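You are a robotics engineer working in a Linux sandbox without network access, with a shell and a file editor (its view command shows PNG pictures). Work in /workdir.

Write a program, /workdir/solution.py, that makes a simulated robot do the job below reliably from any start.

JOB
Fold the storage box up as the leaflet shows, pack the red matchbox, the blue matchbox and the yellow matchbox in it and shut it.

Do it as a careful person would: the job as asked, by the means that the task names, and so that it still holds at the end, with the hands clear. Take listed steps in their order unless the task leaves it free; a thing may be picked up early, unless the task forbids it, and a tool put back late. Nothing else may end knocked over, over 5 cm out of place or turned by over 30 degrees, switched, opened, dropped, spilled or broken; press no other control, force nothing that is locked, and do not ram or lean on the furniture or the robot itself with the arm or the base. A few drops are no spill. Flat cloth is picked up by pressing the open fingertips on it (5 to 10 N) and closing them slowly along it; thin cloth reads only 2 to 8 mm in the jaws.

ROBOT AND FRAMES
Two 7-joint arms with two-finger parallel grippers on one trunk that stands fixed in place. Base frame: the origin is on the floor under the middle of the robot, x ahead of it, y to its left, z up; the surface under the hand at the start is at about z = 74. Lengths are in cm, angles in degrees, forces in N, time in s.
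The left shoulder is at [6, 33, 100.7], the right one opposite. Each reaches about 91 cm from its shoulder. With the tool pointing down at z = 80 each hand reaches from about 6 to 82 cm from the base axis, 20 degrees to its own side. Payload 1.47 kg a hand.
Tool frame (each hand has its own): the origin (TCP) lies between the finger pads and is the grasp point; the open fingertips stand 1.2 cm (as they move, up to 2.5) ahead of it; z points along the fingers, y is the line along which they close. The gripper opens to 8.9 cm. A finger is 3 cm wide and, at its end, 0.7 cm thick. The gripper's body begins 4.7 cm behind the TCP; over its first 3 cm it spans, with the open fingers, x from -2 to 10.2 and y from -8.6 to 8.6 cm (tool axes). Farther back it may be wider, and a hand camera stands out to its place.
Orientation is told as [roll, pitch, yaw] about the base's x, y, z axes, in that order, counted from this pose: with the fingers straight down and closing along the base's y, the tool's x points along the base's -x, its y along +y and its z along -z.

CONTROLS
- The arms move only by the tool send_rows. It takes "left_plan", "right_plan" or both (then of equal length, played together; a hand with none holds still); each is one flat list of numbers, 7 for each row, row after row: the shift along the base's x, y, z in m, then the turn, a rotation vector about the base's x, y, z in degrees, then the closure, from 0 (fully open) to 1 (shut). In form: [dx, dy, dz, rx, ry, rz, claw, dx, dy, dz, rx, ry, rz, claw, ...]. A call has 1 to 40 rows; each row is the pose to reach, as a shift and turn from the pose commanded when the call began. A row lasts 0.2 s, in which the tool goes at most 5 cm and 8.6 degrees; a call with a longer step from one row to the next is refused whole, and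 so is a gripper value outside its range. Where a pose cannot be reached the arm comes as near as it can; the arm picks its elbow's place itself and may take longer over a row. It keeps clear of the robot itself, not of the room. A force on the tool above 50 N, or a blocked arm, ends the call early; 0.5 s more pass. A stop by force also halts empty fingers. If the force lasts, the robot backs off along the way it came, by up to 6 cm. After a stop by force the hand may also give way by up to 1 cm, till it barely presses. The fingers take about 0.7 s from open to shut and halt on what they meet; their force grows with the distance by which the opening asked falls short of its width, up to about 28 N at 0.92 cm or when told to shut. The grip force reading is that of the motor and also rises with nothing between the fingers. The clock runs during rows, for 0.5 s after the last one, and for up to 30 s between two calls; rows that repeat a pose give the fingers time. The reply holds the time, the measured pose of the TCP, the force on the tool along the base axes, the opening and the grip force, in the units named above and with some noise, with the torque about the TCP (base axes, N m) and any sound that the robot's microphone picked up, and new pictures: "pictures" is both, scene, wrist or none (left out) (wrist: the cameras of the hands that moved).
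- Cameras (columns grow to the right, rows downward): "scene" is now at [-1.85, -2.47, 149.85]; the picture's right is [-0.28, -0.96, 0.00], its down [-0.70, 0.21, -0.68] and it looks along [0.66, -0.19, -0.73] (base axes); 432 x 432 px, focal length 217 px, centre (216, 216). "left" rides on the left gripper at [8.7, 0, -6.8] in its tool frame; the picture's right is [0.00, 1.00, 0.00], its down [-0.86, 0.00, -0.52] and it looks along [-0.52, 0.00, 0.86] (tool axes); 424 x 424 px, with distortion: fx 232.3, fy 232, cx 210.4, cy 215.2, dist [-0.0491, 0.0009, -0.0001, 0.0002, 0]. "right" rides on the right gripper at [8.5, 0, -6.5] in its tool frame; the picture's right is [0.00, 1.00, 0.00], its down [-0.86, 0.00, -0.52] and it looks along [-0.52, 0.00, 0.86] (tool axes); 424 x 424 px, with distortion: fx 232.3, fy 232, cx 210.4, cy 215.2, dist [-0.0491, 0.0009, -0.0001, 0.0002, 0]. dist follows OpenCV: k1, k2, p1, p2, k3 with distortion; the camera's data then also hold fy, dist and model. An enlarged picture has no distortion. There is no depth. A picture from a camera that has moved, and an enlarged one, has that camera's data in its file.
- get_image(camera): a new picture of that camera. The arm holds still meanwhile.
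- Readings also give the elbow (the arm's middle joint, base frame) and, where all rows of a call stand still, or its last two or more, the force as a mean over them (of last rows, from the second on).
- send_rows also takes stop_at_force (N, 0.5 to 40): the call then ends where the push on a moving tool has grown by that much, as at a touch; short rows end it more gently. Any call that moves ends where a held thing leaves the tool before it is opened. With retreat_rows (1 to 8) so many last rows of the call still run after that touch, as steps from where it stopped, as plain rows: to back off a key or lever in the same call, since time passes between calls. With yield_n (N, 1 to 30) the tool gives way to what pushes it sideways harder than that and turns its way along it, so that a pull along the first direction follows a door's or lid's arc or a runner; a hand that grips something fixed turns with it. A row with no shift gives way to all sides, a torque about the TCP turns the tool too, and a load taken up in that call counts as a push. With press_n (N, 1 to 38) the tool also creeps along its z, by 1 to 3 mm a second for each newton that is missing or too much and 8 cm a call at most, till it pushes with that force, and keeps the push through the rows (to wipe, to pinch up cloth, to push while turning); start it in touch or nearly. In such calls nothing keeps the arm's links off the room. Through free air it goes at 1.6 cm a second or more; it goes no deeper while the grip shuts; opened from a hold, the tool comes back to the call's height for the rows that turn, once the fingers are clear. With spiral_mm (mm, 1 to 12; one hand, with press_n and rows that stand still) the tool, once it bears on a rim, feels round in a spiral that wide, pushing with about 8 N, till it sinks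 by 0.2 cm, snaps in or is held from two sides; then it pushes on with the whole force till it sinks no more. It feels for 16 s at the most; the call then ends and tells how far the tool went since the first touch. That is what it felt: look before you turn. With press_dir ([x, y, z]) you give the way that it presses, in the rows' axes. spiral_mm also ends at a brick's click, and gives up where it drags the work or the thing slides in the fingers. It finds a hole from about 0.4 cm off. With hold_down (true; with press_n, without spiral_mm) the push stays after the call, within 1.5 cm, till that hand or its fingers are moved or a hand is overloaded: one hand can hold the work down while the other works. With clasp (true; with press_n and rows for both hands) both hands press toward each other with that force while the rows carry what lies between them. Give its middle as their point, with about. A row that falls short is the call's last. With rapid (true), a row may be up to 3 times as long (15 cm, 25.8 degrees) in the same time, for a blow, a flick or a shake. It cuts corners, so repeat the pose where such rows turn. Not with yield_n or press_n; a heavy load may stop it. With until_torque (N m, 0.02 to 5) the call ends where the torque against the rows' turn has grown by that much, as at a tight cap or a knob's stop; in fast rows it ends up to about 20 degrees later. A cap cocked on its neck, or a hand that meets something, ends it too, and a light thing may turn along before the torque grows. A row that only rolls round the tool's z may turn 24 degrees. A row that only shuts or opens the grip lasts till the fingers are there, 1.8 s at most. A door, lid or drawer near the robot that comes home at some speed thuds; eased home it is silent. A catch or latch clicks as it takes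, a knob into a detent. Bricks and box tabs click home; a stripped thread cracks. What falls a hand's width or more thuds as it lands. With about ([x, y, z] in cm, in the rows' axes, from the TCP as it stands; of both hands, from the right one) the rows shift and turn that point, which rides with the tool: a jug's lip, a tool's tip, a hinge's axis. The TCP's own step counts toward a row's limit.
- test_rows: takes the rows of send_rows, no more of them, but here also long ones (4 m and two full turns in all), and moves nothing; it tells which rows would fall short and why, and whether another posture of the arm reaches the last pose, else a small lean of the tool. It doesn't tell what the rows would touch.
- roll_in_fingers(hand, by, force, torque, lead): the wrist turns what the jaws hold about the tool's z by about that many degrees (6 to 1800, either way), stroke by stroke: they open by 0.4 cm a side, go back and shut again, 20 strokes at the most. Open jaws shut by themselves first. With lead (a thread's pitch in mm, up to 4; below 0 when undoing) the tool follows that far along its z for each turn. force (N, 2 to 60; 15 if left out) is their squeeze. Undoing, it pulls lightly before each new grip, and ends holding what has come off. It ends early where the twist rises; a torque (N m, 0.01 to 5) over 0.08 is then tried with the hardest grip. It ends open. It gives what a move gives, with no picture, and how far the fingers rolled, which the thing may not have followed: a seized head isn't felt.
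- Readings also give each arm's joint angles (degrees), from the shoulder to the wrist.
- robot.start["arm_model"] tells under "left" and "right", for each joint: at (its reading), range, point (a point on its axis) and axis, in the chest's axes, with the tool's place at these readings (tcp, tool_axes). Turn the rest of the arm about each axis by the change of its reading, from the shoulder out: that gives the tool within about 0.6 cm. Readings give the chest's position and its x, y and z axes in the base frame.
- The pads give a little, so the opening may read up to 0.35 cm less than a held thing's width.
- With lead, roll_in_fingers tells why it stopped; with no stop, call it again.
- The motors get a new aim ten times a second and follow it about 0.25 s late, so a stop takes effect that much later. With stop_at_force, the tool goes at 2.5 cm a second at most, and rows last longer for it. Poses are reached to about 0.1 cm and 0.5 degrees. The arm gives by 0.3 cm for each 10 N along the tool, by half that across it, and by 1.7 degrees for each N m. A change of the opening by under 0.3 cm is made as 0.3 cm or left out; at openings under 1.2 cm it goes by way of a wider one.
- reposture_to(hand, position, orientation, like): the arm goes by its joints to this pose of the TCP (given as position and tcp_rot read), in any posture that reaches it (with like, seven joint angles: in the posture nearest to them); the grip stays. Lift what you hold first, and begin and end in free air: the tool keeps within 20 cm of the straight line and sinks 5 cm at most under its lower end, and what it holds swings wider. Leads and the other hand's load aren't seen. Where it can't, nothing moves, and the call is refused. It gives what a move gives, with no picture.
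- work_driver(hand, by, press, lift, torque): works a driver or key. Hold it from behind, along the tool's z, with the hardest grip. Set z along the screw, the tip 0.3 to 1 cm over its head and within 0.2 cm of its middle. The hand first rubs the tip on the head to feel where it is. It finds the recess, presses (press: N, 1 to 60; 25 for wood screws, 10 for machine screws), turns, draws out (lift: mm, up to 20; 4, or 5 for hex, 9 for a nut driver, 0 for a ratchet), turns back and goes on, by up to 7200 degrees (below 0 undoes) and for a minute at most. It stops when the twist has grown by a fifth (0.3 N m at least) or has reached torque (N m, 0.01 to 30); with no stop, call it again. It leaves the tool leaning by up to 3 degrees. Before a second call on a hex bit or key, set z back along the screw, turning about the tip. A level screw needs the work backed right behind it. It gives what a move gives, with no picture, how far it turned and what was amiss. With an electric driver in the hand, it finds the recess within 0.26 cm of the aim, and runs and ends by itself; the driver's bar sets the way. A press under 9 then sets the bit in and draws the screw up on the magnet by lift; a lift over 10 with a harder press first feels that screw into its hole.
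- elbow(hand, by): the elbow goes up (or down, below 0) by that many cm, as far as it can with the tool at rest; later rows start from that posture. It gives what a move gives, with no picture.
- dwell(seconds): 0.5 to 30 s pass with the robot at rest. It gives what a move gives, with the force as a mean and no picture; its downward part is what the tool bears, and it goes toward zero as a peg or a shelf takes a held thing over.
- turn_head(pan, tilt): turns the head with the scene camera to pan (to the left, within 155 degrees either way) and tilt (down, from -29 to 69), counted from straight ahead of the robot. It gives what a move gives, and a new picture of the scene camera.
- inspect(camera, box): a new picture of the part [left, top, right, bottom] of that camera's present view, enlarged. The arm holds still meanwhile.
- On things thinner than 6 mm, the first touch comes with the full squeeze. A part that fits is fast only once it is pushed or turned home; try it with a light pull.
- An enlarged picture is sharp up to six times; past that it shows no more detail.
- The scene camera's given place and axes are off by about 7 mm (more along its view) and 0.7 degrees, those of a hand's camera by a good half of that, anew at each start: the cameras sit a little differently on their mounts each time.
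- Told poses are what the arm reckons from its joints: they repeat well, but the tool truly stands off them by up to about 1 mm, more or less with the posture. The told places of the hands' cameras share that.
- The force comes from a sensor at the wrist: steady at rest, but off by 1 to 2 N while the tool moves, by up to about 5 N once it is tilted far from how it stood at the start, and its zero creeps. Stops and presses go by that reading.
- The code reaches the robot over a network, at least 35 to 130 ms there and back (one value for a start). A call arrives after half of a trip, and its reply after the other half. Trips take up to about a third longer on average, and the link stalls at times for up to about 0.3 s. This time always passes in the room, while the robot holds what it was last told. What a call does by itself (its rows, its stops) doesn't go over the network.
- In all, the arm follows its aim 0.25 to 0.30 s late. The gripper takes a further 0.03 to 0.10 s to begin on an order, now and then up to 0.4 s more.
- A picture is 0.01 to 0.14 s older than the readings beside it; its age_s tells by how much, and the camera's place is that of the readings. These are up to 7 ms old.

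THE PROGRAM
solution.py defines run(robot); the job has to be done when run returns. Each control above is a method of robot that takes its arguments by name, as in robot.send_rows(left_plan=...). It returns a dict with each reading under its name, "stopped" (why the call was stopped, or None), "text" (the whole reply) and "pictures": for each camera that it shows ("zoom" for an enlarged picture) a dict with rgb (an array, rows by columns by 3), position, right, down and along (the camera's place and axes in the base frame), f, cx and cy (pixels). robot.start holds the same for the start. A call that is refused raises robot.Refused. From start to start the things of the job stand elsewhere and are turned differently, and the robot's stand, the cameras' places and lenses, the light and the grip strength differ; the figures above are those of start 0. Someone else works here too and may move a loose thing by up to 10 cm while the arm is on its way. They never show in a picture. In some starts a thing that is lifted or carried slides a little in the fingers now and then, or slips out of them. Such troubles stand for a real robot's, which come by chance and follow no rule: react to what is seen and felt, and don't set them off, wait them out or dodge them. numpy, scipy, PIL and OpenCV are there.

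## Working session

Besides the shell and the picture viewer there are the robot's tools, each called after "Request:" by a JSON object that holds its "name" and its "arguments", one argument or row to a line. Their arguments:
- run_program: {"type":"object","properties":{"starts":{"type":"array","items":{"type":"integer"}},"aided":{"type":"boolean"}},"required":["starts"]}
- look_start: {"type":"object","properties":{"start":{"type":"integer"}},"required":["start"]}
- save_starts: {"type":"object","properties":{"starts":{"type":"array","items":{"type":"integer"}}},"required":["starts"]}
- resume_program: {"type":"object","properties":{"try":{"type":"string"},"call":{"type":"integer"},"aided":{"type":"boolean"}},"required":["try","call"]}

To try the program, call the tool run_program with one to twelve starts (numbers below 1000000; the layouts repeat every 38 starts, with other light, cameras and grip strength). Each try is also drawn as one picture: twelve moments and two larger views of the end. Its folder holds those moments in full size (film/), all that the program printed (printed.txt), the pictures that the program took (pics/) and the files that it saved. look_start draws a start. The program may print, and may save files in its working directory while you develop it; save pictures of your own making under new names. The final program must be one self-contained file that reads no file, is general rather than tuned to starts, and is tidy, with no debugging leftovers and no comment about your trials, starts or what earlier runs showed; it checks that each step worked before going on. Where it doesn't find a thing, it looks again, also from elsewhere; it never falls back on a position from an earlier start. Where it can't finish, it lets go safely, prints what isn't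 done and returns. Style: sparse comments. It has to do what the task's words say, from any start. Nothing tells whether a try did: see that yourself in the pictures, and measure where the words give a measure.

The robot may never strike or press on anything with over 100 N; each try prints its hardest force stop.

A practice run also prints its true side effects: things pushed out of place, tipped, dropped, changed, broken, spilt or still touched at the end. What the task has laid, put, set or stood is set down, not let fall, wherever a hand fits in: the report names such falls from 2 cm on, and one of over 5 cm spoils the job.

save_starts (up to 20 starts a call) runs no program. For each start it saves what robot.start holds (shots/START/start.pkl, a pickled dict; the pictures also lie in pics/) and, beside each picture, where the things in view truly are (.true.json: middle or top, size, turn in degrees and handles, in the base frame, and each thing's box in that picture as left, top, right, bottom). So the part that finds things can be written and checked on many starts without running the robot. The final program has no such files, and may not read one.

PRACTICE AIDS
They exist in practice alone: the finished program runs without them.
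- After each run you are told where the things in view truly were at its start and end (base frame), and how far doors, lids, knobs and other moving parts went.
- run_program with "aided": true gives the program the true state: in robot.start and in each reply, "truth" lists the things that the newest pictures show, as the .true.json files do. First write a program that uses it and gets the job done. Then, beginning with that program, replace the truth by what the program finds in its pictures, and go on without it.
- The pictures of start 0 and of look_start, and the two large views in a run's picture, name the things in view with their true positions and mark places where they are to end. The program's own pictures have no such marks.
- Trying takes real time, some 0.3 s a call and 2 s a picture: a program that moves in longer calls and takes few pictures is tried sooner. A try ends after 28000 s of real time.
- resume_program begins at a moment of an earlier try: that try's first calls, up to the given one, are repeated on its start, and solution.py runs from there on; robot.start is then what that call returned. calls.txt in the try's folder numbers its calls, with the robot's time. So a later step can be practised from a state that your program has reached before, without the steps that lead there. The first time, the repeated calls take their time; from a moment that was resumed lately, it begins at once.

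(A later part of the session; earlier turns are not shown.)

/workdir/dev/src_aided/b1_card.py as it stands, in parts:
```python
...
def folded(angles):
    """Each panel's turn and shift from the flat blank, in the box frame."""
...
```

Request:
{"name": "run_program", "arguments": {
  "starts": [15,3,2,7,1,4,12,5,11,14],
  "aided": true
}}

```text
start 15: the program ran to its end; ended at 1140 s after 613 calls; force stops 0; side effects: chest brush was pushed out of place; picture: runs/059_start15/film.png
truly, at the start (base frame, cm): storage box middle [32.5, -21.2, 74.1], turned -96.0 degrees; red matchbox middle [55.6, -9.5, 74.8], turned -41.0 degrees; storage box inside top [32.9, -21.2, 74.2], turned -96.0 degrees; blue matchbox middle [41.8, -44.5, 74.8], turned 148.0 degrees; yellow matchbox middle [52.9, -0.7, 74.8], turned -157.0 degrees; short paste brush middle [44.4, 1.5, 83.6], turned -90.0 degrees; storage box right lid wing middle [47.5, -32.6, 74.1], turned to 0.0 degrees (shut 90.0, open 0.0); storage box right back ear middle [39.2, -32.6, 74.1], turned to 0.0 degrees (shut 90.0, open 0.0); storage box right inner wall middle [30.7, -38.2, 74.1], turned to 0.0 degrees (shut 90.0, open 0.0); glue pot middle [43.5, 1.5, 77.3], turned -90.0 degrees; storage box right wall top middle [31.0, -35.3, 74.1], turned to 0.0 degrees (shut 90.0, open 0.0); yellow little drawer middle [36.0, 10.5, 79.2], turned 0.0 degrees; storage box right outer wall middle [31.3, -32.4, 74.1], turned to -0.0 degrees (shut 90.0, open 0.0); storage box left inner wall middle [34.4, -4.2, 74.1], turned to 0.0 degrees (shut 90.0, open 0.0); storage box left wall top middle [34.1, -7.0, 74.1], turned to 0.0 degrees (shut 90.0, open 0.0); storage box left back ear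 middle [41.5, -11.4, 74.1], turned to 0.0 degrees (shut 90.0, open 0.0)
truly, at the end (base frame, cm): storage box middle [36.9, -32.6, 74.1], turned -73.0 degrees; red matchbox middle [37.3, -37.6, 75.0], turned 16.0 degrees; storage box inside top [37.3, -32.5, 74.2], turned -73.0 degrees; blue matchbox middle [34.8, -28.3, 75.0], turned -162.0 degrees; yellow matchbox middle [36.3, -32.8, 75.0], turned -162.0 degrees; storage box left wall top middle [34.4, -24.6, 79.5], turned to 88.6 degrees (shut 90.0, open 0.0); storage box right wall top middle [39.4, -40.6, 79.5], turned to 88.5 degrees (shut 90.0, open 0.0); storage box left front ear middle [31.5, -25.5, 76.7], turned to 89.5 degrees (shut 90.0, open 0.0); storage box right front ear middle [36.5, -41.5, 76.7], turned to 89.5 degrees (shut 90.0, open 0.0); storage box right outer wall middle [39.5, -40.8, 76.8], turned to 89.5 degrees (shut 90.0, open 0.0); storage box left outer wall middle [34.3, -24.4, 76.8], turned to 89.5 degrees (shut 90.0, open 0.0); storage box left lid wing middle [34.5, -25.3, 77.3], turned to 92.1 degrees (shut 90.0, open 0.0); storage box right inner wall middle [39.3, -40.3, 76.9], turned to 90.7 degrees (shut 90.0, open 0.0); storage box right lid wing middle [39.1, -39.9, 77.3], turned to 94.1 degrees (shut 90.0, open 0.0); storage box left inner wall middle [34.5, -24.9, 76.9], turned to 90.6 degrees (shut 90.0, open 0.0); storage box right back ear middle [42.2, -39.7, 76.6], turned to 89.5 degrees (shut 90.0, open 0.0)
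truly, parts that move: storage box right lid wing turns from 90 (shut) to 0 (open) degrees: 0 at the start, -11.5 to 161.4 on the way, 94.1 at the end; storage box right back ear turns from 90 (shut) to 0 (open) degrees: 0 at the start, -4.3 to 159.1 on the way, 89.5 at the end; storage box right inner wall turns from 90 (shut) to 0 (open) degrees: 0 at the start, 0 to 100.5 on the way, 90.7 at the end; storage box right wall top turns from 90 (shut) to 0 (open) degrees: 0 at the start, 0 to 103.7 on the way, 88.5 at the end; storage box right outer wall turns from 90 (shut) to 0 (open) degrees: -0 at the start, -0 to 90.4 on the way, 89.5 at the end; storage box left inner wall turns from 90 (shut) to 0 (open) degrees: 0 at the start, 0 to 105.7 on the way, 90.6 at the end; storage box left wall top turns from 90 (shut) to 0 (open) degrees: 0 at the start, -0.4 to 103.5 on the way, 88.6 at the end; storage box left back ear turns from 90 (shut) to 0 (open) degrees: 0 at the start, -4.4 to 161.7 on the way, 89.5 at the end
end 613 shut t1140

start 3: the program ran to its end; ended at 291 s after 165 calls; force stops 0; side effects: none; picture: runs/059_start3/film.png
truly, at the start (base frame, cm): storage box middle [42.8, -18.4, 74.1], turned -124.0 degrees; red matchbox middle [69.7, 1.2, 74.8], turned -34.0 degrees; storage box inside top [43.1, -18.6, 74.2], turned -124.0 degrees; blue matchbox middle [60.9, -47.0, 74.8], turned 7.0 degrees; yellow matchbox middle [62.0, -0.1, 74.8], turned 114.0 degrees; short paste brush middle [49.4, 6.5, 83.6], turned -90.0 degrees; storage box right back ear middle [43.4, -31.6, 74.1], turned to 0.0 degrees (shut 90.0, open 0.0); yellow little drawer middle [41.0, 15.5, 79.2], turned 0.0 degrees; storage box right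 lid wing middle [50.8, -35.5, 74.1], turned to 0.0 degrees (shut 90.0, open 0.0); storage box right inner wall middle [33.3, -32.6, 74.1], turned to 0.0 degrees (shut 90.0, open 0.0); storage box right wall top middle [34.9, -30.2, 74.1], turned to 0.0 degrees (shut 90.0, open 0.0); glue pot middle [48.5, 6.5, 77.3], turned -90.0 degrees; storage box right outer wall middle [36.5, -27.8, 74.1], turned to -0.0 degrees (shut 90.0, open 0.0); storage box left front ear middle [42.2, -5.1, 74.1], turned to -0.0 degrees (shut 90.0, open 0.0); red little drawer middle [54.5, 15.0, 79.2], turned -86.0 degrees; storage box back wall middle [49.5, -22.9, 74.1], turned to -0.0 degrees (shut 90.0, open 0.0)
truly, at the end (base frame, cm): storage box middle [35.0, -23.6, 74.1], turned -88.0 degrees; red matchbox middle [60.7, 1.2, 74.8], turned -40.0 degrees; storage box inside top [35.4, -23.6, 74.2], turned -88.0 degrees; blue matchbox middle [48.6, -69.6, 74.8], turned 0.0 degrees; yellow matchbox middle [40.0, -69.7, 74.8], turned 180.0 degrees; short paste brush middle [49.4, 6.5, 83.6], turned -90.0 degrees; glue pot middle [48.5, 6.5, 77.3], turned -90.0 degrees; red little drawer middle [54.5, 15.0, 79.2], turned -86.0 degrees; storage box left lid wing middle [50.8, -13.4, 74.1], turned to 0.4 degrees (shut 90.0, open 0.0); yellow little drawer middle [41.0, 15.5, 79.2], turned 0.0 degrees; leaflet middle [78.4, -24.5, 87.3], turned -90.0 degrees; storage box tuck flap middle [58.6, -22.9, 74.1], turned to 0.0 degrees (shut 90.0, open 0.0); storage box left back ear middle [42.5, -12.7, 74.1], turned to 0.5 degrees (shut 90.0, open 0.0); storage box lid middle [50.9, -23.1, 74.1], turned to 0.0 degrees (shut 90.0, open 0.0); little chest middle [49.5, 30.7, 78.4], turned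 -90.0 degrees; storage box left inner wall middle [34.4, -6.5, 74.1], turned to 0.0 degrees (shut 90.0, open 0.0)
truly, parts that move: storage box right back ear turns from 90 (shut) to 0 (open) degrees: 0 at the start, 0 to 0.8 on the way, 0.8 at the end; storage box right lid wing turns from 90 (shut) to 0 (open) degrees: 0 at the start, 0 to 0.7 on the way, 0.7 at the end; storage box right inner wall turns from 90 (shut) to 0 (open) degrees: 0 at the start, 0 to 0 on the way, -0 at the end; storage box right wall top turns from 90 (shut) to 0 (open) degrees: 0 at the start, 0 to 0 on the way, 0 at the end; storage box right outer wall turns from 90 (shut) to 0 (open) degrees: -0 at the start, -0 to 0.1 on the way, 0.1 at the end; storage box left front ear turns from 90 (shut) to 0 (open) degrees: -0 at the start, -0 to -0 on the way, 0 at the end; storage box back wall turns from 90 (shut) to 0 (open) degrees: -0 at the start, -0 to -0 on the way, -0 at the end; storage box lid turns from 90 (shut) to 0 (open) degrees: -0 at the start, -0 to -0 on the way, 0 at the end
STOP 164 park the red matchbox could not be gripped
end 165 park t291

start 2: the program ran to its end; ended at 1126 s after 558 calls; force stops 0; side effects: none; picture: runs/059_start2/film.png
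truly, at the start (base frame, cm): storage box middle [54.4, -22.5, 74.1], turned -87.0 degrees; red matchbox middle [72.3, 5.3, 74.8], turned -30.0 degrees; storage box inside top [54.8, -22.5, 74.2], turned -87.0 degrees; blue matchbox middle [68.7, -40.1, 74.8], turned -161.0 degrees; yellow matchbox middle [73.9, -5.0, 74.8], turned -31.0 degrees; short edging strip middle [61.5, 48.3, 75.7], turned -2.0 degrees; short edging strip middle [61.5, 45.2, 75.7], turned 2.0 degrees; long edging strip middle [61.5, 42.1, 75.7], turned 1.0 degrees; storage box right inner wall middle [55.3, -39.6, 74.1], turned to 0.0 degrees (shut 90.0, open 0.0); storage box right front ear middle [47.1, -33.6, 74.1], turned to -0.0 degrees (shut 90.0, open 0.0); storage box right wall top middle [55.2, -36.7, 74.1], turned to 0.0 degrees (shut 90.0, open 0.0); storage box right outer wall middle [55.0, -33.8, 74.1], turned to -0.0 degrees (shut 90.0, open 0.0); storage box right back ear middle [62.9, -32.8, 74.1], turned to 0.0 degrees (shut 90.0, open 0.0); little chest middle [64.5, 30.7, 78.4], turned -90.0 degrees; storage box front wall middle [46.4, -22.9, 74.1], turned to 0.0 degrees (shut 90.0, open 0.0); storage box right lid wing middle [71.1, -31.4, 74.1], turned to 0.0 degrees (shut 90.0, open 0.0)
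truly, at the end (base frame, cm): storage box left wall top middle [48.1, -19.6, 79.5], turned to 88.0 degrees (shut 90.0, open 0.0); storage box right wall top middle [51.2, -36.0, 79.5], turned to 88.4 degrees (shut 90.0, open 0.0); storage box left outer wall middle [48.1, -19.3, 76.8], turned to 89.5 degrees (shut 90.0, open 0.0); storage box right outer wall middle [51.2, -36.3, 76.8], turned to 89.5 degrees (shut 90.0, open 0.0); storage box right lid wing middle [51.0, -35.4, 77.3], turned to 89.6 degrees (shut 90.0, open 0.0); storage box left inner wall middle [48.2, -19.8, 76.9], turned to 91.2 degrees (shut 90.0, open 0.0); storage box lid middle [49.7, -27.8, 79.3], turned to 91.5 degrees (shut 90.0, open 0.0); storage box front wall middle [44.4, -28.8, 76.8], turned to 89.7 degrees (shut 90.0, open 0.0); short paste brush middle [64.4, 6.5, 83.6], turned -90.0 degrees; yellow little drawer middle [56.0, 15.5, 79.2], turned 0.0 degrees; glue pot middle [63.5, 6.5, 77.3], turned -90.0 degrees; red little drawer middle [69.5, 15.0, 79.2], turned -86.0 degrees; orange round tray middle [44.7, -86.6, 75.2], turned -168.0 degrees; green round tray middle [55.5, -86.6, 75.2], turned 174.0 degrees
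truly, parts that move: storage box right inner wall turns from 90 (shut) to 0 (open) degrees: 0 at the start, -0.1 to 105.9 on the way, 90.8 at the end; storage box right front ear turns from 90 (shut) to 0 (open) degrees: -0 at the start, -9.6 to 164.9 on the way, 89.5 at the end; storage box right wall top turns from 90 (shut) to 0 (open) degrees: 0 at the start, 0 to 103.4 on the way, 88.4 at the end; storage box right outer wall turns from 90 (shut) to 0 (open) degrees: -0 at the start, -0 to 90.4 on the way, 89.5 at the end; storage box right back ear turns from 90 (shut) to 0 (open) degrees: 0 at the start, -3.7 to 158.5 on the way, 89.5 at the end; storage box front wall turns from 90 (shut) to 0 (open) degrees: 0 at the start, 0 to 142.5 on the way, 89.7 at the end; storage box right lid wing turns from 90 (shut) to 0 (open) degrees: 0 at the start, -10.4 to 157.2 on the way, 89.6 at the end; storage box back wall turns from 90 (shut) to 0 (open) degrees: -0 at the start, -0 to 90.8 on the way, 90.8 at the end
end 558 shut t1126

start 7: the program ran to its end; ended at 1054 s after 553 calls; force stops 0; side effects: none; picture: runs/059_start7/film.png
truly, at the start (base frame, cm): storage box middle [56.7, -29.9, 74.1], turned -109.0 degrees; red matchbox middle [70.3, -6.8, 74.8], turned -3.0 degrees; storage box inside top [57.0, -30.1, 74.2], turned -109.0 degrees; blue matchbox middle [62.5, -48.7, 74.8], turned -129.0 degrees; yellow matchbox middle [77.1, 2.8, 74.8], turned 45.0 degrees; short edging strip middle [61.5, 48.3, 75.7], turned -2.0 degrees; short edging strip middle [61.5, 45.2, 75.7], turned 1.0 degrees; long edging strip middle [61.5, 42.1, 75.7], turned 1.0 degrees; storage box right front ear middle [45.8, -37.5, 74.1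], turned to -0.0 degrees (shut 90.0, open 0.0); storage box right inner wall middle [51.2, -46.1, 74.1], turned to 0.0 degrees (shut 90.0, open 0.0); storage box right wall top middle [52.1, -43.4, 74.1], turned to 0.0 degrees (shut 90.0, open 0.0); storage box right outer wall middle [53.0, -40.6, 74.1], turned to -0.0 degrees (shut 90.0, open 0.0); little chest middle [64.5, 30.7, 78.4], turned -90.0 degrees; storage box front wall middle [49.1, -27.4, 74.1], turned to 0.0 degrees (shut 90.0, open 0.0); storage box right back ear middle [60.7, -42.6, 74.1], turned to 0.0 degrees (shut 90.0, open 0.0); yellow little drawer middle [56.0, 15.5, 79.2], turned 0.0 degrees
truly, at the end (base frame, cm): yellow matchbox middle [48.7, -27.9, 75.0], turned 6.0 degrees; storage box right wall top middle [50.2, -36.2, 79.5], turned to 88.9 degrees (shut 90.0, open 0.0); storage box left wall top middle [48.3, -19.6, 79.5], turned to 88.1 degrees (shut 90.0, open 0.0); storage box right outer wall middle [50.2, -36.5, 76.8], turned to 89.5 degrees (shut 90.0, open 0.0); storage box left outer wall middle [48.3, -19.4, 76.8], turned to 89.5 degrees (shut 90.0, open 0.0); storage box right lid wing middle [50.0, -35.6, 77.3], turned to 91.7 degrees (shut 90.0, open 0.0); storage box left inner wall middle [48.3, -19.9, 76.9], turned to 91.1 degrees (shut 90.0, open 0.0); storage box lid middle [49.3, -27.9, 79.3], turned to 91.5 degrees (shut 90.0, open 0.0); short paste brush middle [64.4, 6.5, 83.6], turned -90.0 degrees; storage box front wall middle [43.9, -28.5, 76.8], turned to 89.8 degrees (shut 90.0, open 0.0); yellow little drawer middle [56.0, 15.5, 79.2], turned 0.0 degrees; storage box back wall middle [54.5, -27.3, 76.8], turned to 90.7 degrees (shut 90.0, open 0.0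); glue pot middle [63.5, 6.5, 77.3], turned -90.0 degrees; red little drawer middle [69.5, 15.0, 79.2], turned -86.0 degrees; orange round tray middle [44.6, -86.6, 75.2], turned -168.0 degrees; green round tray middle [55.4, -86.6, 75.2], turned 174.0 degrees
truly, parts that move: storage box right front ear turns from 90 (shut) to 0 (open) degrees: -0 at the start, -10 to 160.6 on the way, 89.5 at the end; storage box right inner wall turns from 90 (shut) to 0 (open) degrees: 0 at the start, 0 to 101.6 on the way, 90.4 at the end; storage box right wall top turns from 90 (shut) to 0 (open) degrees: 0 at the start, 0 to 103.6 on the way, 88.9 at the end; storage box right outer wall turns from 90 (shut) to 0 (open) degrees: -0 at the start, -0 to 90.4 on the way, 89.5 at the end; storage box front wall turns from 90 (shut) to 0 (open) degrees: 0 at the start, 0 to 142.7 on the way, 89.8 at the end; storage box right back ear turns from 90 (shut) to 0 (open) degrees: 0 at the start, -4.3 to 162.9 on the way, 89.5 at the end; storage box back wall turns from 90 (shut) to 0 (open) degrees: -0 at the start, -0 to 90.8 on the way, 90.7 at the end; storage box left front ear turns from 90 (shut) to 0 (open) degrees: -0 at the start, -10 to 162.9 on the way, 89.5 at the end
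end 553 shut t1054

start 1: the program ran to its end; ended at 100 s after 51 calls; force stops 1, the hardest at 55 N; side effects: none; picture: runs/059_start1/film.png
truly, at the start (base frame, cm): storage box middle [57.8, -24.7, 74.1], turned -113.0 degrees; red matchbox middle [81.3, -13.4, 74.8], turned -51.0 degrees; storage box inside top [58.2, -24.9, 74.2], turned -113.0 degrees; blue matchbox middle [67.2, -47.6, 74.8], turned -4.0 degrees; yellow matchbox middle [79.4, 2.0, 74.8], turned -124.0 degrees; yellow little drawer middle [61.0, 10.5, 79.2], turned 0.0 degrees; short paste brush middle [69.4, 1.5, 83.6], turned -90.0 degrees; storage box right front ear middle [46.4, -31.4, 74.1], turned to -0.0 degrees (shut 90.0, open 0.0); storage box right outer wall middle [53.4, -35.1, 74.1], turned to -0.0 degrees (shut 90.0, open 0.0); storage box right wall top middle [52.2, -37.8, 74.1], turned to 0.0 degrees (shut 90.0, open 0.0); storage box right inner wall middle [51.1, -40.5, 74.1], turned to 0.0 degrees (shut 90.0, open 0.0); storage box left front ear middle [54.8, -11.8, 74.1], turned to -0.0 degrees (shut 90.0, open 0.0); glue pot middle [68.5, 1.5, 77.3], turned -90.0 degrees; storage box front wall middle [50.5, -21.6, 74.1], turned to 0.0 degrees (shut 90.0, open 0.0); storage box right back ear middle [60.9, -37.6, 74.1], turned to 0.0 degrees (shut 90.0, open 0.0); storage box left inner wall middle [64.5, -9.0, 74.1], turned to 0.0 degrees (shut 90.0, open 0.0)
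truly, at the end (base frame, cm): storage box middle [55.2, -29.6, 74.1], turned -92.0 degrees; red matchbox middle [65.5, -63.1, 74.8], turned 0.0 degrees; storage box inside top [55.6, -29.6, 74.2], turned -92.0 degrees; blue matchbox middle [67.2, -47.6, 74.8], turned -4.0 degrees; yellow matchbox middle [79.4, 2.0, 74.8], turned -124.0 degrees; short paste brush middle [70.0, 1.3, 83.3], turned -82.0 degrees; glue pot middle [68.5, 1.5, 77.3], turned -90.0 degrees; red little drawer middle [74.5, 10.0, 79.2], turned -86.0 degrees; yellow little drawer middle [61.0, 10.5, 79.2], turned 0.0 degrees; storage box left inner wall middle [55.8, -12.5, 74.1], turned to 0.0 degrees (shut 90.0, open 0.0); little chest middle [69.5, 25.7, 78.4], turned -90.0 degrees; storage box left wall top middle [55.7, -15.3, 74.1], turned to 0.0 degrees (shut 90.0, open 0.0); storage box left back ear middle [63.4, -19.2, 74.1], turned to 0.1 degrees (shut 90.0, open 0.0); storage box left lid wing middle [71.7, -20.4, 74.1], turned to 0.4 degrees (shut 90.0, open 0.0); storage box left outer wall middle [55.6, -18.3, 74.1], turned to 0.1 degrees (shut 90.0, open 0.0); storage box left front ear middle [47.7, -18.6, 74.1], turned to 0.0 degrees (shut 90.0, open 0.0)
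truly, parts that move: storage box right front ear turns from 90 (shut) to 0 (open) degrees: -0 at the start, -0 to -0 on the way, 0 at the end; storage box right outer wall turns from 90 (shut) to 0 (open) degrees: -0 at the start, -0 to -0 on the way, 0 at the end; storage box right wall top turns from 90 (shut) to 0 (open) degrees: 0 at the start, 0 to 0 on the way, -0 at the end; storage box right inner wall turns from 90 (shut) to 0 (open) degrees: 0 at the start, 0 to 0 on the way, -0 at the end; storage box left front ear turns from 90 (shut) to 0 (open) degrees: -0 at the start, -0 to -0 on the way, 0 at the end; storage box front wall turns from 90 (shut) to 0 (open) degrees: 0 at the start, 0 to 0.2 on the way, 0.2 at the end; storage box right back ear turns from 90 (shut) to 0 (open) degrees: 0 at the start, 0 to 0.5 on the way, 0.5 at the end; storage box left inner wall turns from 90 (shut) to 0 (open) degrees: 0 at the start, 0 to 0 on the way, 0 at the end
STOP 48 park a move of the right hand was stopped by force
end 51 park t100

start 4: the program ran to its end; ended at 1299 s after 648 calls; force stops 0; side effects: none; picture: runs/059_start4/film.png
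truly, at the start (base frame, cm): storage box middle [63.0, -24.2, 74.1], turned -58.0 degrees; red matchbox middle [78.1, -0.3, 74.8], turned 7.0 degrees; storage box inside top [63.3, -24.0, 74.2], turned -58.0 degrees; blue matchbox middle [66.3, -48.7, 74.8], turned 126.0 degrees; yellow matchbox middle [83.6, -7.4, 75.0], turned -58.0 degrees; storage box right front ear middle [61.9, -37.4, 74.1], turned to -0.0 degrees (shut 90.0, open 0.0); storage box front wall middle [56.2, -28.5, 74.1], turned to 0.0 degrees (shut 90.0, open 0.0); short paste brush middle [69.4, 1.5, 83.6], turned -90.0 degrees; yellow little drawer middle [61.0, 10.5, 79.2], turned 0.0 degrees; storage box right outer wall middle [68.9, -33.8, 74.1], turned to -0.0 degrees (shut 90.0, open 0.0); storage box left front ear middle [50.6, -19.3, 74.1], turned to -0.0 degrees (shut 90.0, open 0.0); storage box right wall top middle [70.5, -36.3, 74.1], turned to -0.0 degrees (shut 90.0, open 0.0); storage box left inner wall middle [53.9, -9.7, 74.1], turned to 0.0 degrees (shut 90.0, open 0.0); storage box right inner wall middle [72.0, -38.7, 74.1], turned to 0.0 degrees (shut 90.0, open 0.0); storage box left wall top middle [55.4, -12.1, 74.1], turned to 0.0 degrees (shut 90.0, open 0.0); glue pot middle [68.5, 1.5, 77.3], turned -90.0 degrees
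truly, at the end (base frame, cm): storage box middle [55.1, -26.3, 74.1], turned -84.0 degrees; red matchbox middle [55.8, -31.3, 75.0], turned 8.0 degrees; storage box inside top [55.4, -26.2, 74.2], turned -84.0 degrees; blue matchbox middle [54.1, -21.1, 75.0], turned -175.0 degrees; yellow matchbox middle [55.0, -26.2, 75.0], turned 7.0 degrees; storage box right wall top middle [56.0, -34.6, 79.5], turned to 88.5 degrees (shut 90.0, open 0.0); storage box left wall top middle [54.1, -17.9, 79.5], turned to 88.7 degrees (shut 90.0, open 0.0); storage box right front ear middle [53.0, -34.9, 76.6], turned to 89.5 degrees (shut 90.0, open 0.0); storage box left front ear middle [51.1, -18.3, 76.6], turned to 89.5 degrees (shut 90.0, open 0.0); storage box right outer wall middle [56.0, -34.8, 76.8], turned to 89.5 degrees (shut 90.0, open 0.0); storage box left outer wall middle [54.1, -17.7, 76.8], turned to 89.5 degrees (shut 90.0, open 0.0); storage box right lid wing middle [55.9, -33.9, 77.3], turned to 93.0 degrees (shut 90.0, open 0.0); storage box right inner wall middle [55.9, -34.3, 76.9], turned to 90.7 degrees (shut 90.0, open 0.0); storage box left lid wing middle [54.2, -18.6, 77.3], turned to 92.0 degrees (shut 90.0, open 0.0); storage box left inner wall middle [54.2, -18.2, 76.9], turned to 90.6 degrees (shut 90.0, open 0.0); storage box right back ear middle [58.9, -34.2, 76.6], turned to 89.5 degrees (shut 90.0, open 0.0)
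truly, parts that move: storage box right front ear turns from 90 (shut) to 0 (open) degrees: -0 at the start, -11.4 to 165.9 on the way, 89.5 at the end; storage box front wall turns from 90 (shut) to 0 (open) degrees: 0 at the start, 0 to 143.4 on the way, 89.9 at the end; storage box right outer wall turns from 90 (shut) to 0 (open) degrees: -0 at the start, -0 to 90.4 on the way, 89.5 at the end; storage box left front ear turns from 90 (shut) to 0 (open) degrees: -0 at the start, -11.4 to 159.6 on the way, 89.5 at the end; storage box right wall top turns from 90 (shut) to 0 (open) degrees: -0 at the start, -0 to 103.4 on the way, 88.5 at the end; storage box left inner wall turns from 90 (shut) to 0 (open) degrees: 0 at the start, 0 to 101.3 on the way, 90.6 at the end; storage box right inner wall turns from 90 (shut) to 0 (open) degrees: 0 at the start, -0.1 to 105.6 on the way, 90.7 at the end; storage box left wall top turns from 90 (shut) to 0 (open) degrees: 0 at the start, -0.4 to 102.5 on the way, 88.7 at the end
end 648 shut t1299

start 12: the program ran to its end; ended at 1242 s after 623 calls; force stops 0; side effects: none; picture: runs/059_start12/film.png
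truly, at the start (base frame, cm): storage box middle [61.6, -31.0, 74.1], turned -59.0 degrees; red matchbox middle [83.1, 0.9, 74.8], turned -63.0 degrees; storage box inside top [61.9, -30.8, 74.2], turned -59.0 degrees; blue matchbox middle [81.0, -47.5, 74.8], turned -180.0 degrees; yellow matchbox middle [62.0, -1.3, 74.8], turned 162.0 degrees; storage box front wall middle [54.7, -35.2, 74.1], turned to 0.0 degrees (shut 90.0, open 0.0); storage box right front ear middle [60.3, -44.2, 74.1], turned to -0.0 degrees (shut 90.0, open 0.0); yellow little drawer middle [61.0, 15.5, 79.2], turned 0.0 degrees; short paste brush middle [69.4, 6.5, 83.6], turned -90.0 degrees; storage box left front ear middle [49.3, -25.9, 74.1], turned to -0.0 degrees (shut 90.0, open 0.0); storage box right outer wall middle [67.4, -40.7, 74.1], turned to -0.0 degrees (shut 90.0, open 0.0); storage box left outer wall middle [55.8, -21.3, 74.1], turned to -0.0 degrees (shut 90.0, open 0.0); glue pot middle [68.5, 6.5, 77.3], turned -90.0 degrees; storage box right wall top middle [68.9, -43.2, 74.1], turned to 0.0 degrees (shut 90.0, open 0.0); storage box left inner wall middle [52.8, -16.4, 74.1], turned to 0.0 degrees (shut 90.0, open 0.0); storage box left wall top middle [54.3, -18.8, 74.1], turned to 0.0 degrees (shut 90.0, open 0.0)
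truly, at the end (base frame, cm): storage box middle [54.1, -26.0, 74.1], turned -86.0 degrees; red matchbox middle [52.7, -31.0, 75.0], turned 14.0 degrees; storage box inside top [54.5, -26.0, 74.2], turned -86.0 degrees; blue matchbox middle [52.8, -20.3, 75.0], turned 179.0 degrees; yellow matchbox middle [51.7, -24.7, 75.0], turned 180.0 degrees; storage box right lid wing middle [60.1, -35.4, 84.9], turned to 1.2 degrees (shut 90.0, open 0.0); storage box left lid wing middle [58.6, -15.9, 84.9], turned to 4.5 degrees (shut 90.0, open 0.0); storage box right wall top middle [54.7, -34.4, 79.5], turned to 89.0 degrees (shut 90.0, open 0.0); storage box left wall top middle [53.5, -17.7, 79.5], turned to 88.5 degrees (shut 90.0, open 0.0); storage box left front ear middle [50.5, -17.9, 76.6], turned to 89.5 degrees (shut 90.0, open 0.0); storage box right outer wall middle [54.8, -34.6, 76.8], turned to 89.5 degrees (shut 90.0, open 0.0); storage box left outer wall middle [53.5, -17.5, 76.8], turned to 89.5 degrees (shut 90.0, open 0.0); storage box right inner wall middle [54.7, -34.1, 76.9], turned to 90.2 degrees (shut 90.0, open 0.0); storage box left inner wall middle [53.5, -18.0, 76.9], turned to 90.8 degrees (shut 90.0, open 0.0); storage box right back ear middle [57.8, -34.2, 76.6], turned to 89.5 degrees (shut 90.0, open 0.0); storage box left back ear middle [56.5, -17.5, 76.6], turned to 89.5 degrees (shut 90.0, open 0.0)
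truly, parts that move: storage box front wall turns from 90 (shut) to 0 (open) degrees: 0 at the start, 0 to 141.7 on the way, 90.1 at the end; storage box right front ear turns from 90 (shut) to 0 (open) degrees: -0 at the start, -8.1 to 161.5 on the way, 89.5 at the end; storage box left front ear turns from 90 (shut) to 0 (open) degrees: -0 at the start, -8.1 to 164.6 on the way, 89.5 at the end; storage box right outer wall turns from 90 (shut) to 0 (open) degrees: -0 at the start, -0 to 90.5 on the way, 89.5 at the end; storage box left outer wall turns from 90 (shut) to 0 (open) degrees: -0 at the start, -0 to 90.5 on the way, 89.5 at the end; storage box right wall top turns from 90 (shut) to 0 (open) degrees: 0 at the start, 0 to 103.5 on the way, 89 at the end; storage box left inner wall turns from 90 (shut) to 0 (open) degrees: 0 at the start, 0 to 96.5 on the way, 90.8 at the end; storage box left wall top turns from 90 (shut) to 0 (open) degrees: 0 at the start, -0.5 to 102.1 on the way, 88.5 at the end
STOP 622 flapsR the fold does not stay
end 623 flapsR t1242

start 5: the program ran to its end; ended at 1218 s after 623 calls; force stops 0; side effects: none; picture: runs/059_start5/film.png
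truly, at the start (base frame, cm): storage box middle [60.3, -25.3, 74.1], turned -76.0 degrees; red matchbox middle [70.0, -3.0, 74.8], turned 65.0 degrees; storage box inside top [60.7, -25.2, 74.2], turned -76.0 degrees; blue matchbox middle [80.9, -42.2, 74.8], turned 77.0 degrees; yellow matchbox middle [76.6, 4.8, 74.8], turned -146.0 degrees; yellow little drawer middle [61.0, 15.5, 79.2], turned 0.0 degrees; storage box right front ear middle [55.2, -37.5, 74.1], turned to -0.0 degrees (shut 90.0, open 0.0); short paste brush middle [69.4, 6.5, 83.6], turned -90.0 degrees; storage box front wall middle [52.5, -27.2, 74.1], turned to 0.0 degrees (shut 90.0, open 0.0); storage box right outer wall middle [63.0, -36.2, 74.1], turned to -0.0 degrees (shut 90.0, open 0.0); storage box right wall top middle [63.7, -39.1, 74.1], turned to 0.0 degrees (shut 90.0, open 0.0); storage box left inner wall middle [56.2, -8.6, 74.1], turned to 0.0 degrees (shut 90.0, open 0.0); storage box right inner wall middle [64.4, -41.9, 74.1], turned to 0.0 degrees (shut 90.0, open 0.0); glue pot middle [68.5, 6.5, 77.3], turned -90.0 degrees; storage box left wall top middle [56.9, -11.4, 74.1], turned to 0.0 degrees (shut 90.0, open 0.0); storage box left front ear middle [50.1, -16.8, 74.1], turned to -0.0 degrees (shut 90.0, open 0.0)
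truly, at the end (base frame, cm): storage box middle [53.9, -25.8, 74.1], turned -85.0 degrees; red matchbox middle [54.2, -31.1, 75.0], turned 6.0 degrees; storage box inside top [54.3, -25.8, 74.2], turned -85.0 degrees; blue matchbox middle [53.1, -20.8, 75.0], turned 4.0 degrees; yellow matchbox middle [53.8, -25.9, 75.0], turned -176.0 degrees; storage box right wall top middle [54.6, -34.1, 79.5], turned to 88.7 degrees (shut 90.0, open 0.0); storage box left wall top middle [53.2, -17.4, 79.5], turned to 88.1 degrees (shut 90.0, open 0.0); storage box left front ear middle [50.2, -17.7, 76.7], turned to 89.5 degrees (shut 90.0, open 0.0); storage box right outer wall middle [54.6, -34.4, 76.8], turned to 89.5 degrees (shut 90.0, open 0.0); storage box left outer wall middle [53.2, -17.2, 76.8], turned to 89.5 degrees (shut 90.0, open 0.0); storage box left lid wing middle [53.2, -18.2, 77.3], turned to 93.4 degrees (shut 90.0, open 0.0); storage box right lid wing middle [54.5, -33.3, 77.3], turned to 94.9 degrees (shut 90.0, open 0.0); storage box left inner wall middle [53.2, -17.7, 76.9], turned to 91.1 degrees (shut 90.0, open 0.0); storage box right back ear middle [57.6, -33.9, 76.6], turned to 89.5 degrees (shut 90.0, open 0.0); storage box left back ear middle [56.1, -17.2, 76.6], turned to 89.5 degrees (shut 90.0, open 0.0); short paste brush middle [69.4, 6.5, 83.6], turned -90.0 degrees
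truly, parts that move: storage box right front ear turns from 90 (shut) to 0 (open) degrees: -0 at the start, -12.5 to 162.8 on the way, 89.5 at the end; storage box front wall turns from 90 (shut) to 0 (open) degrees: 0 at the start, 0 to 143.9 on the way, 89.7 at the end; storage box right outer wall turns from 90 (shut) to 0 (open) degrees: -0 at the start, -0 to 90.4 on the way, 89.5 at the end; storage box right wall top turns from 90 (shut) to 0 (open) degrees: 0 at the start, 0 to 103.6 on the way, 88.7 at the end; storage box left inner wall turns from 90 (shut) to 0 (open) degrees: 0 at the start, 0 to 92 on the way, 91.1 at the end; storage box right inner wall turns from 90 (shut) to 0 (open) degrees: 0 at the start, 0 to 101.1 on the way, 90.5 at the end; storage box left wall top turns from 90 (shut) to 0 (open) degrees: 0 at the start, -0.4 to 103.3 on the way, 88.1 at the end; storage box left front ear turns from 90 (shut) to 0 (open) degrees: -0 at the start, -12.5 to 163.7 on the way, 89.5 at the end
end 623 shut t1218

start 11: the program ran to its end; ended at 1028 s after 540 calls; force stops 0; side effects: none; picture: runs/059_start11/film.png
truly, at the start (base frame, cm): storage box middle [52.6, -29.1, 74.1], turned -83.0 degrees; red matchbox middle [71.1, -8.3, 74.8], turned 139.0 degrees; storage box inside top [53.0, -29.0, 74.2], turned -83.0 degrees; blue matchbox middle [70.5, -45.6, 74.8], turned -31.0 degrees; yellow matchbox middle [81.2, 2.9, 74.8], turned 9.0 degrees; short paste brush middle [59.4, 6.5, 83.6], turned -90.0 degrees; storage box right front ear middle [46.2, -40.7, 74.1], turned to -0.0 degrees (shut 90.0, open 0.0); storage box front wall middle [44.7, -30.1, 74.1], turned to 0.0 degrees (shut 90.0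, open 0.0); storage box right outer wall middle [54.1, -40.3, 74.1], turned to -0.0 degrees (shut 90.0, open 0.0); storage box right wall top middle [54.5, -43.2, 74.1], turned to 0.0 degrees (shut 90.0, open 0.0); storage box right inner wall middle [54.8, -46.0, 74.1], turned to 0.0 degrees (shut 90.0, open 0.0); yellow little drawer middle [51.0, 15.5, 79.2], turned 0.0 degrees; storage box left front ear middle [43.5, -19.5, 74.1], turned to -0.0 degrees (shut 90.0, open 0.0); storage box right back ear middle [61.8, -38.6, 74.1], turned to 0.0 degrees (shut 90.0, open 0.0); glue pot middle [58.5, 6.5, 77.3], turned -90.0 degrees; storage box back wall middle [60.6, -28.0, 74.1], turned to -0.0 degrees (shut 90.0, open 0.0)
truly, at the end (base frame, cm): storage box middle [46.4, -29.5, 74.1], turned -81.0 degrees; red matchbox middle [47.0, -34.3, 75.0], turned -169.0 degrees; storage box inside top [46.8, -29.4, 74.2], turned -81.0 degrees; blue matchbox middle [45.5, -24.4, 75.0], turned 8.0 degrees; yellow matchbox middle [46.3, -29.4, 75.0], turned 8.0 degrees; storage box right wall top middle [47.7, -37.7, 79.5], turned to 88.2 degrees (shut 90.0, open 0.0); storage box left wall top middle [45.2, -21.2, 79.5], turned to 87.7 degrees (shut 90.0, open 0.0); storage box left front ear middle [42.2, -21.6, 76.7], turned to 89.5 degrees (shut 90.0, open 0.0); storage box right outer wall middle [47.7, -38.0, 76.8], turned to 89.5 degrees (shut 90.0, open 0.0); storage box left outer wall middle [45.1, -21.0, 76.8], turned to 89.5 degrees (shut 90.0, open 0.0); storage box right lid wing middle [47.5, -37.1, 77.3], turned to 91.1 degrees (shut 90.0, open 0.0); storage box left lid wing middle [45.2, -21.9, 77.3], turned to 93.3 degrees (shut 90.0, open 0.0);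 storage box left inner wall middle [45.2, -21.5, 76.9], turned to 91.6 degrees (shut 90.0, open 0.0); storage box right back ear middle [50.6, -37.3, 76.6], turned to 89.5 degrees (shut 90.0, open 0.0); storage box left back ear middle [48.1, -20.7, 76.6], turned to 89.5 degrees (shut 90.0, open 0.0); short paste brush middle [59.4, 6.5, 83.6], turned -90.0 degrees
truly, parts that move: storage box right front ear turns from 90 (shut) to 0 (open) degrees: -0 at the start, -17.7 to 161 on the way, 89.5 at the end; storage box front wall turns from 90 (shut) to 0 (open) degrees: 0 at the start, 0 to 145.5 on the way, 89.7 at the end; storage box right outer wall turns from 90 (shut) to 0 (open) degrees: -0 at the start, -0 to 90.4 on the way, 89.5 at the end; storage box right wall top turns from 90 (shut) to 0 (open) degrees: 0 at the start, -0.1 to 103.6 on the way, 88.2 at the end; storage box right inner wall turns from 90 (shut) to 0 (open) degrees: 0 at the start, 0 to 91.9 on the way, 91.3 at the end; storage box left front ear turns from 90 (shut) to 0 (open) degrees: -0 at the start, -17.7 to 164.3 on the way, 89.5 at the end; storage box right back ear turns from 90 (shut) to 0 (open) degrees: 0 at the start, -3.9 to 163.1 on the way, 89.5 at the end; storage box back wall turns from 90 (shut) to 0 (open) degrees: -0 at the start, -0 to 90.8 on the way, 90.8 at the end
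end 540 shut t1028

start 14: the program ran to its end; ended at 238 s after 131 calls; force stops 0; side effects: none; picture: runs/059_start14/film.png
truly, at the start (base frame, cm): storage box middle [38.8, -14.5, 74.1], turned -90.0 degrees; red matchbox middle [70.5, 2.7, 74.8], turned -21.0 degrees; storage box inside top [39.2, -14.5, 74.2], turned -90.0 degrees; blue matchbox middle [54.1, -37.8, 74.8], turned -96.0 degrees; yellow matchbox middle [56.5, -4.2, 75.0], turned 159.0 degrees; short paste brush middle [49.4, 6.5, 83.6], turned -90.0 degrees; storage box right inner wall middle [38.7, -31.6, 74.1], turned to -0.0 degrees (shut 90.0, open 0.0); storage box right wall top middle [38.7, -28.7, 74.1], turned to -0.0 degrees (shut 90.0, open 0.0); storage box right back ear middle [46.6, -25.2, 74.1], turned to 0.0 degrees (shut 90.0, open 0.0); yellow little drawer middle [41.0, 15.5, 79.2], turned 0.0 degrees; storage box right outer wall middle [38.7, -25.8, 74.1], turned to -0.0 degrees (shut 90.0, open 0.0); storage box right lid wing middle [54.9, -24.4, 74.1], turned to 0.0 degrees (shut 90.0, open 0.0); glue pot middle [48.5, 6.5, 77.3], turned -90.0 degrees; storage box left inner wall middle [38.9, 2.6, 74.1], turned to 0.0 degrees (shut 90.0, open 0.0); storage box left wall top middle [38.9, -0.3, 74.1], turned to 0.0 degrees (shut 90.0, open 0.0); storage box left outer wall middle [38.9, -3.2, 74.1], turned to 0.0 degrees (shut 90.0, open 0.0)
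truly, at the end (base frame, cm): storage box middle [37.0, -21.4, 74.1], turned -91.0 degrees; red matchbox middle [58.5, -5.3, 74.8], turned -20.0 degrees; storage box inside top [37.4, -21.5, 74.2], turned -91.0 degrees; blue matchbox middle [54.1, -37.8, 74.8], turned -96.0 degrees; yellow matchbox middle [48.6, -69.3, 74.8], turned 179.0 degrees; short paste brush middle [49.4, 6.5, 83.6], turned -90.0 degrees; glue pot middle [48.5, 6.5, 77.3], turned -90.0 degrees; red little drawer middle [54.5, 15.0, 79.2], turned -86.0 degrees; storage box left lid wing middle [53.3, -12.0, 74.1], turned to 0.2 degrees (shut 90.0, open 0.0); yellow little drawer middle [41.0, 15.5, 79.2], turned 0.0 degrees; storage box left back ear middle [45.1, -10.9, 74.1], turned to 0.1 degrees (shut 90.0, open 0.0); storage box tuck flap middle [60.6, -21.9, 74.1], turned to 0.0 degrees (shut 90.0, open 0.0); leaflet middle [78.2, -24.5, 87.3], turned -90.0 degrees; storage box lid middle [53.0, -21.7, 74.1], turned to 0.0 degrees (shut 90.0, open 0.0); storage box left inner wall middle [37.3, -4.3, 74.1], turned to 0.0 degrees (shut 90.0, open 0.0); storage box left wall top middle [37.2, -7.2, 74.1], turned to 0.0 degrees (shut 90.0, open 0.0)
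truly, parts that move: storage box right inner wall turns from 90 (shut) to 0 (open) degrees: -0 at the start, -0 to -0 on the way, -0 at the end; storage box right wall top turns from 90 (shut) to 0 (open) degrees: -0 at the start, -0 to -0 on the way, 0 at the end; storage box right back ear turns from 90 (shut) to 0 (open) degrees: 0 at the start, 0 to 0.3 on the way, 0.3 at the end; storage box right outer wall turns from 90 (shut) to 0 (open) degrees: -0 at the start, -0 to -0 on the way, 0 at the end; storage box right lid wing turns from 90 (shut) to 0 (open) degrees: 0 at the start, 0 to 0.3 on the way, 0.3 at the end; storage box left inner wall turns from 90 (shut) to 0 (open) degrees: 0 at the start, 0 to 0 on the way, 0 at the end; storage box left wall top turns from 90 (shut) to 0 (open) degrees: 0 at the start, 0 to 0 on the way, 0 at the end; storage box left outer wall turns from 90 (shut) to 0 (open) degrees: 0 at the start, 0 to 0 on the way, 0 at the end
STOP 130 park the red matchbox could not be gripped
end 131 park t238
```

```bash
cd /workdir
for s in 3 14; do echo == $s; grep -E '^@.*red' runs/059_start$s/trace.txt | cut -c1-100 | uniq -f2 | tail -9; done; echo == 1; grep -v '^ ' runs/059_start1/trace.txt | tail -14 | cut -c1-170; echo == 12; grep -E '^@.*flapsR|^!!.*flapsR' runs/059_start12/trace.txt | sed 's/FW=.*RWT/.../' | cut -c1-170;  grep -E '^[0-9]+ flapsR' runs/059_start12/trace.txt | head -16 | cut -c1-130
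```

```text
== 3
@ 120 park spot red True true [67.4, 1.0, 74.8] -34.0 0 err [-0.05 -0.34] -0
@ 122 park spot red True true [67.4, 1.0, 74.8] -34.0 0 err [-0.13 -0.18] -0
@ 131 park spot red True true [67.0, 1.0, 74.8] -33.0 0 err [-0.01 -0.28] 0
@ 133 park spot red True true [67.0, 1.0, 74.8] -33.0 0 err [-0.09 -0.2 ] 0
@ 142 park spot red True true [66.8, 0.9, 74.8] -33.0 0 err [-0.04 -0.36] 0
@ 144 park spot red True true [66.8, 0.9, 74.8] -33.0 0 err [-0.04 -0.27] 0
@ 153 park spot red True true [66.6, 0.8, 74.8] -33.0 0 err [-0.04 -0.35] 0
@ 155 park spot red True true [66.6, 0.8, 74.8] -33.0 0 err [ 0.04 -0.19] 0
@ 164 park spot red True true [60.7, 1.2, 74.8] -40.0 0 err [ 0.02 -0.25] -0
== 14
@ 86 park spot red True true [66.8, 2.2, 74.8] -20.0 0 err [-0.02 -0.31] 0
@ 88 park spot red True true [66.8, 2.2, 74.8] -20.0 0 err [-0.11 -0.31] 0
@ 97 park spot red True true [66.3, 2.2, 74.8] -20.0 0 err [-0.12 -0.35] 0
@ 99 park spot red True true [66.3, 2.2, 74.8] -20.0 0 err [-0.12 -0.27] -1
@ 108 park spot red True true [65.9, 2.2, 74.8] -20.0 0 err [-0.06 -0.32] 0
@ 110 park spot red True true [65.9, 2.2, 74.8] -20.0 0 err [ 0.03 -0.24] 0
@ 119 park spot red True true [58.4, 4.0, 74.8] -21.0 0 err [-0.08 -0.31] 0
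@ 121 park spot red True true [58.4, 4.0, 74.8] -21.0 0 err [-0.   -0.23] 2
@ 130 park spot red True true [58.5, -5.3, 74.8] -20.0 0 err [-0.1 -0.3] 0
== 1
43 park t83 r tip[32.9 12.   5.1] F[ 0.4 -0.3 -0.7] w5.84  
@ 44 park spot red True true [65.5, -63.1, 74.8] 0.0 0 err [0.36 0.04] 0
45 park t85 r tip[32.4 10.8 22.2] F[ 0.4 -0.2 -0.6] w5.84   row 5 (row 5: joint 1 at its end (1 is at the shoulder); short by 1.8 cm and 0.0 degrees)
!! 45 park r right hand out of reach, approached as far as the arm can: row 5 (row 5: joint 1 at its end (1 is at the shoulder); short by 1.8 cm and 0.0 degrees)
46 park t89 r tip[-28.3  11.6  24.9] F[ 0.2  0.2 -0.4] w8.68  
@ 47 park spot blue True true [67.2, -47.6, 74.8] -4.0 0 err [ 0.61 61.5 ] 2
48 park t94 r tip[-38.3  12.4  13.8] F[0.1 0.3 3.3] w0.00  at 55 N (the readings are from after the stop); the commanded pose is now the measured one
!! 48 park r stopped in row 21 (right hand): the force on the tool passed its limit at 55 N (the readings are from after the stop); the commanded pose is now the measured
Traceback (most recent call last):
<run_path>.Trouble: a move of the right hand was stopped by force

50 park t96 r tip[-38.4  12.4  13.8] F[0.3 0.5 3.7] w1.48  
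51 park t100 r tip[-33.   11.9  20.9] F[ 0.  -0.1 -0.2] w1.48  
# 51 end t100
== 12
@ 568 flapsR box [ 54.2 -25.9] 5 err [ 0.1 -0.1] 0 ...=90/89 RIW=90/90 RLW=2/1 TF=59/62
@ 593 flapsR box [ 54.2 -26.1] 5 err [-0.  -0.2] -0 ...=90/89 RIW=90/90 RLW=2/1 TF=63/65
@ 618 flapsR box [ 54.2 -26.2] 4 err [ 0.1 -0.2] 0 ...=90/89 RIW=90/90 RLW=2/1 TF=64/67
548 flapsR t1074 r tip[22. -5. 17.] F[-0.4  0.1  0.1] w0.00  
549 flapsR t1076 r tip[22. -5. 29.] F[-0.2  0.2 -0.2] w0.00  
550 flapsR t1079 reposture right [-29.1, 8.6, 1.1, 92.3, 16.4, 90.4, 145.3] 
551 flapsR t1080 r tip[22.  -4.9 17.1] F[-0.1 -0.1  0.6] w0.00  
552 flapsR t1081 l tip[-21.9  -5.   17.1] F[0.3 0.3 0.1] w0.00  
553 flapsR t1082 l tip[-21.9  -5.   17.1] F[ 0.3  0.2 -0.2] w0.00  
554 flapsR t1085 l tip[-8.1  4.9 12.5] F[ 0.5  0.1 -0.2] w6.05  
555 flapsR t1088 l tip[-8.1  5.4 12.5] F[ 0.5 -0.1  0.1] w0.19 L=0 LLW=0 
556 flapsR t1090 r tip[11.2  8.5  8.9] F[-0.3 -0.5  1.5] w0.00  
557 flapsR t1093 r tip[5.4 3.  8.9] F[-0.1 -0.3  1.2] w0.00 LLW=18 RLW=2 x=51.9 y=-24.0 yaw=-12 b[52.3, -18.9, 75.1]/166/0 r[49.7,
559 flapsR t1103 r tip[15.7  3.2 11.9] F[-0.3 -1.1  1.3] w0.00 LLW=2 RLW=1 x=54.0 y=-25.7 yaw=4 b[52.8, -20.3, 75.1]/-179/0 r[53.0
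560 flapsR t1105 r tip[ 3.   8.4 19.9] F[-0.5 -1.1  1.2] w0.00 yaw=5 
561 flapsR t1109 r tip[ 3.   0.5 14.7] F[-0.5 -0.9  2.7] w0.00 LLW=3 TF=120 x=53.8 yaw=3 b[52.8, -20.2, 75.1]/179/0 r[52.7, -30.5,
562 flapsR t1111 r tip[12.9  4.4 20.9] F[-0.5 -0.7  0.7] w0.00 LLW=1 TF=62 x=54.1 yaw=5 b[52.9, -20.5, 75.1]/-179/0 r[53.2, -30.8,
563 flapsR t1112 l tip[-8.1  5.4 12.5] F[0.2 0.3 0.2] w4.96 LLW=4 
564 flapsR t1114 l tip[-12.    5.3  20.4] F[0.2 0.3 0. ] w4.96  
```

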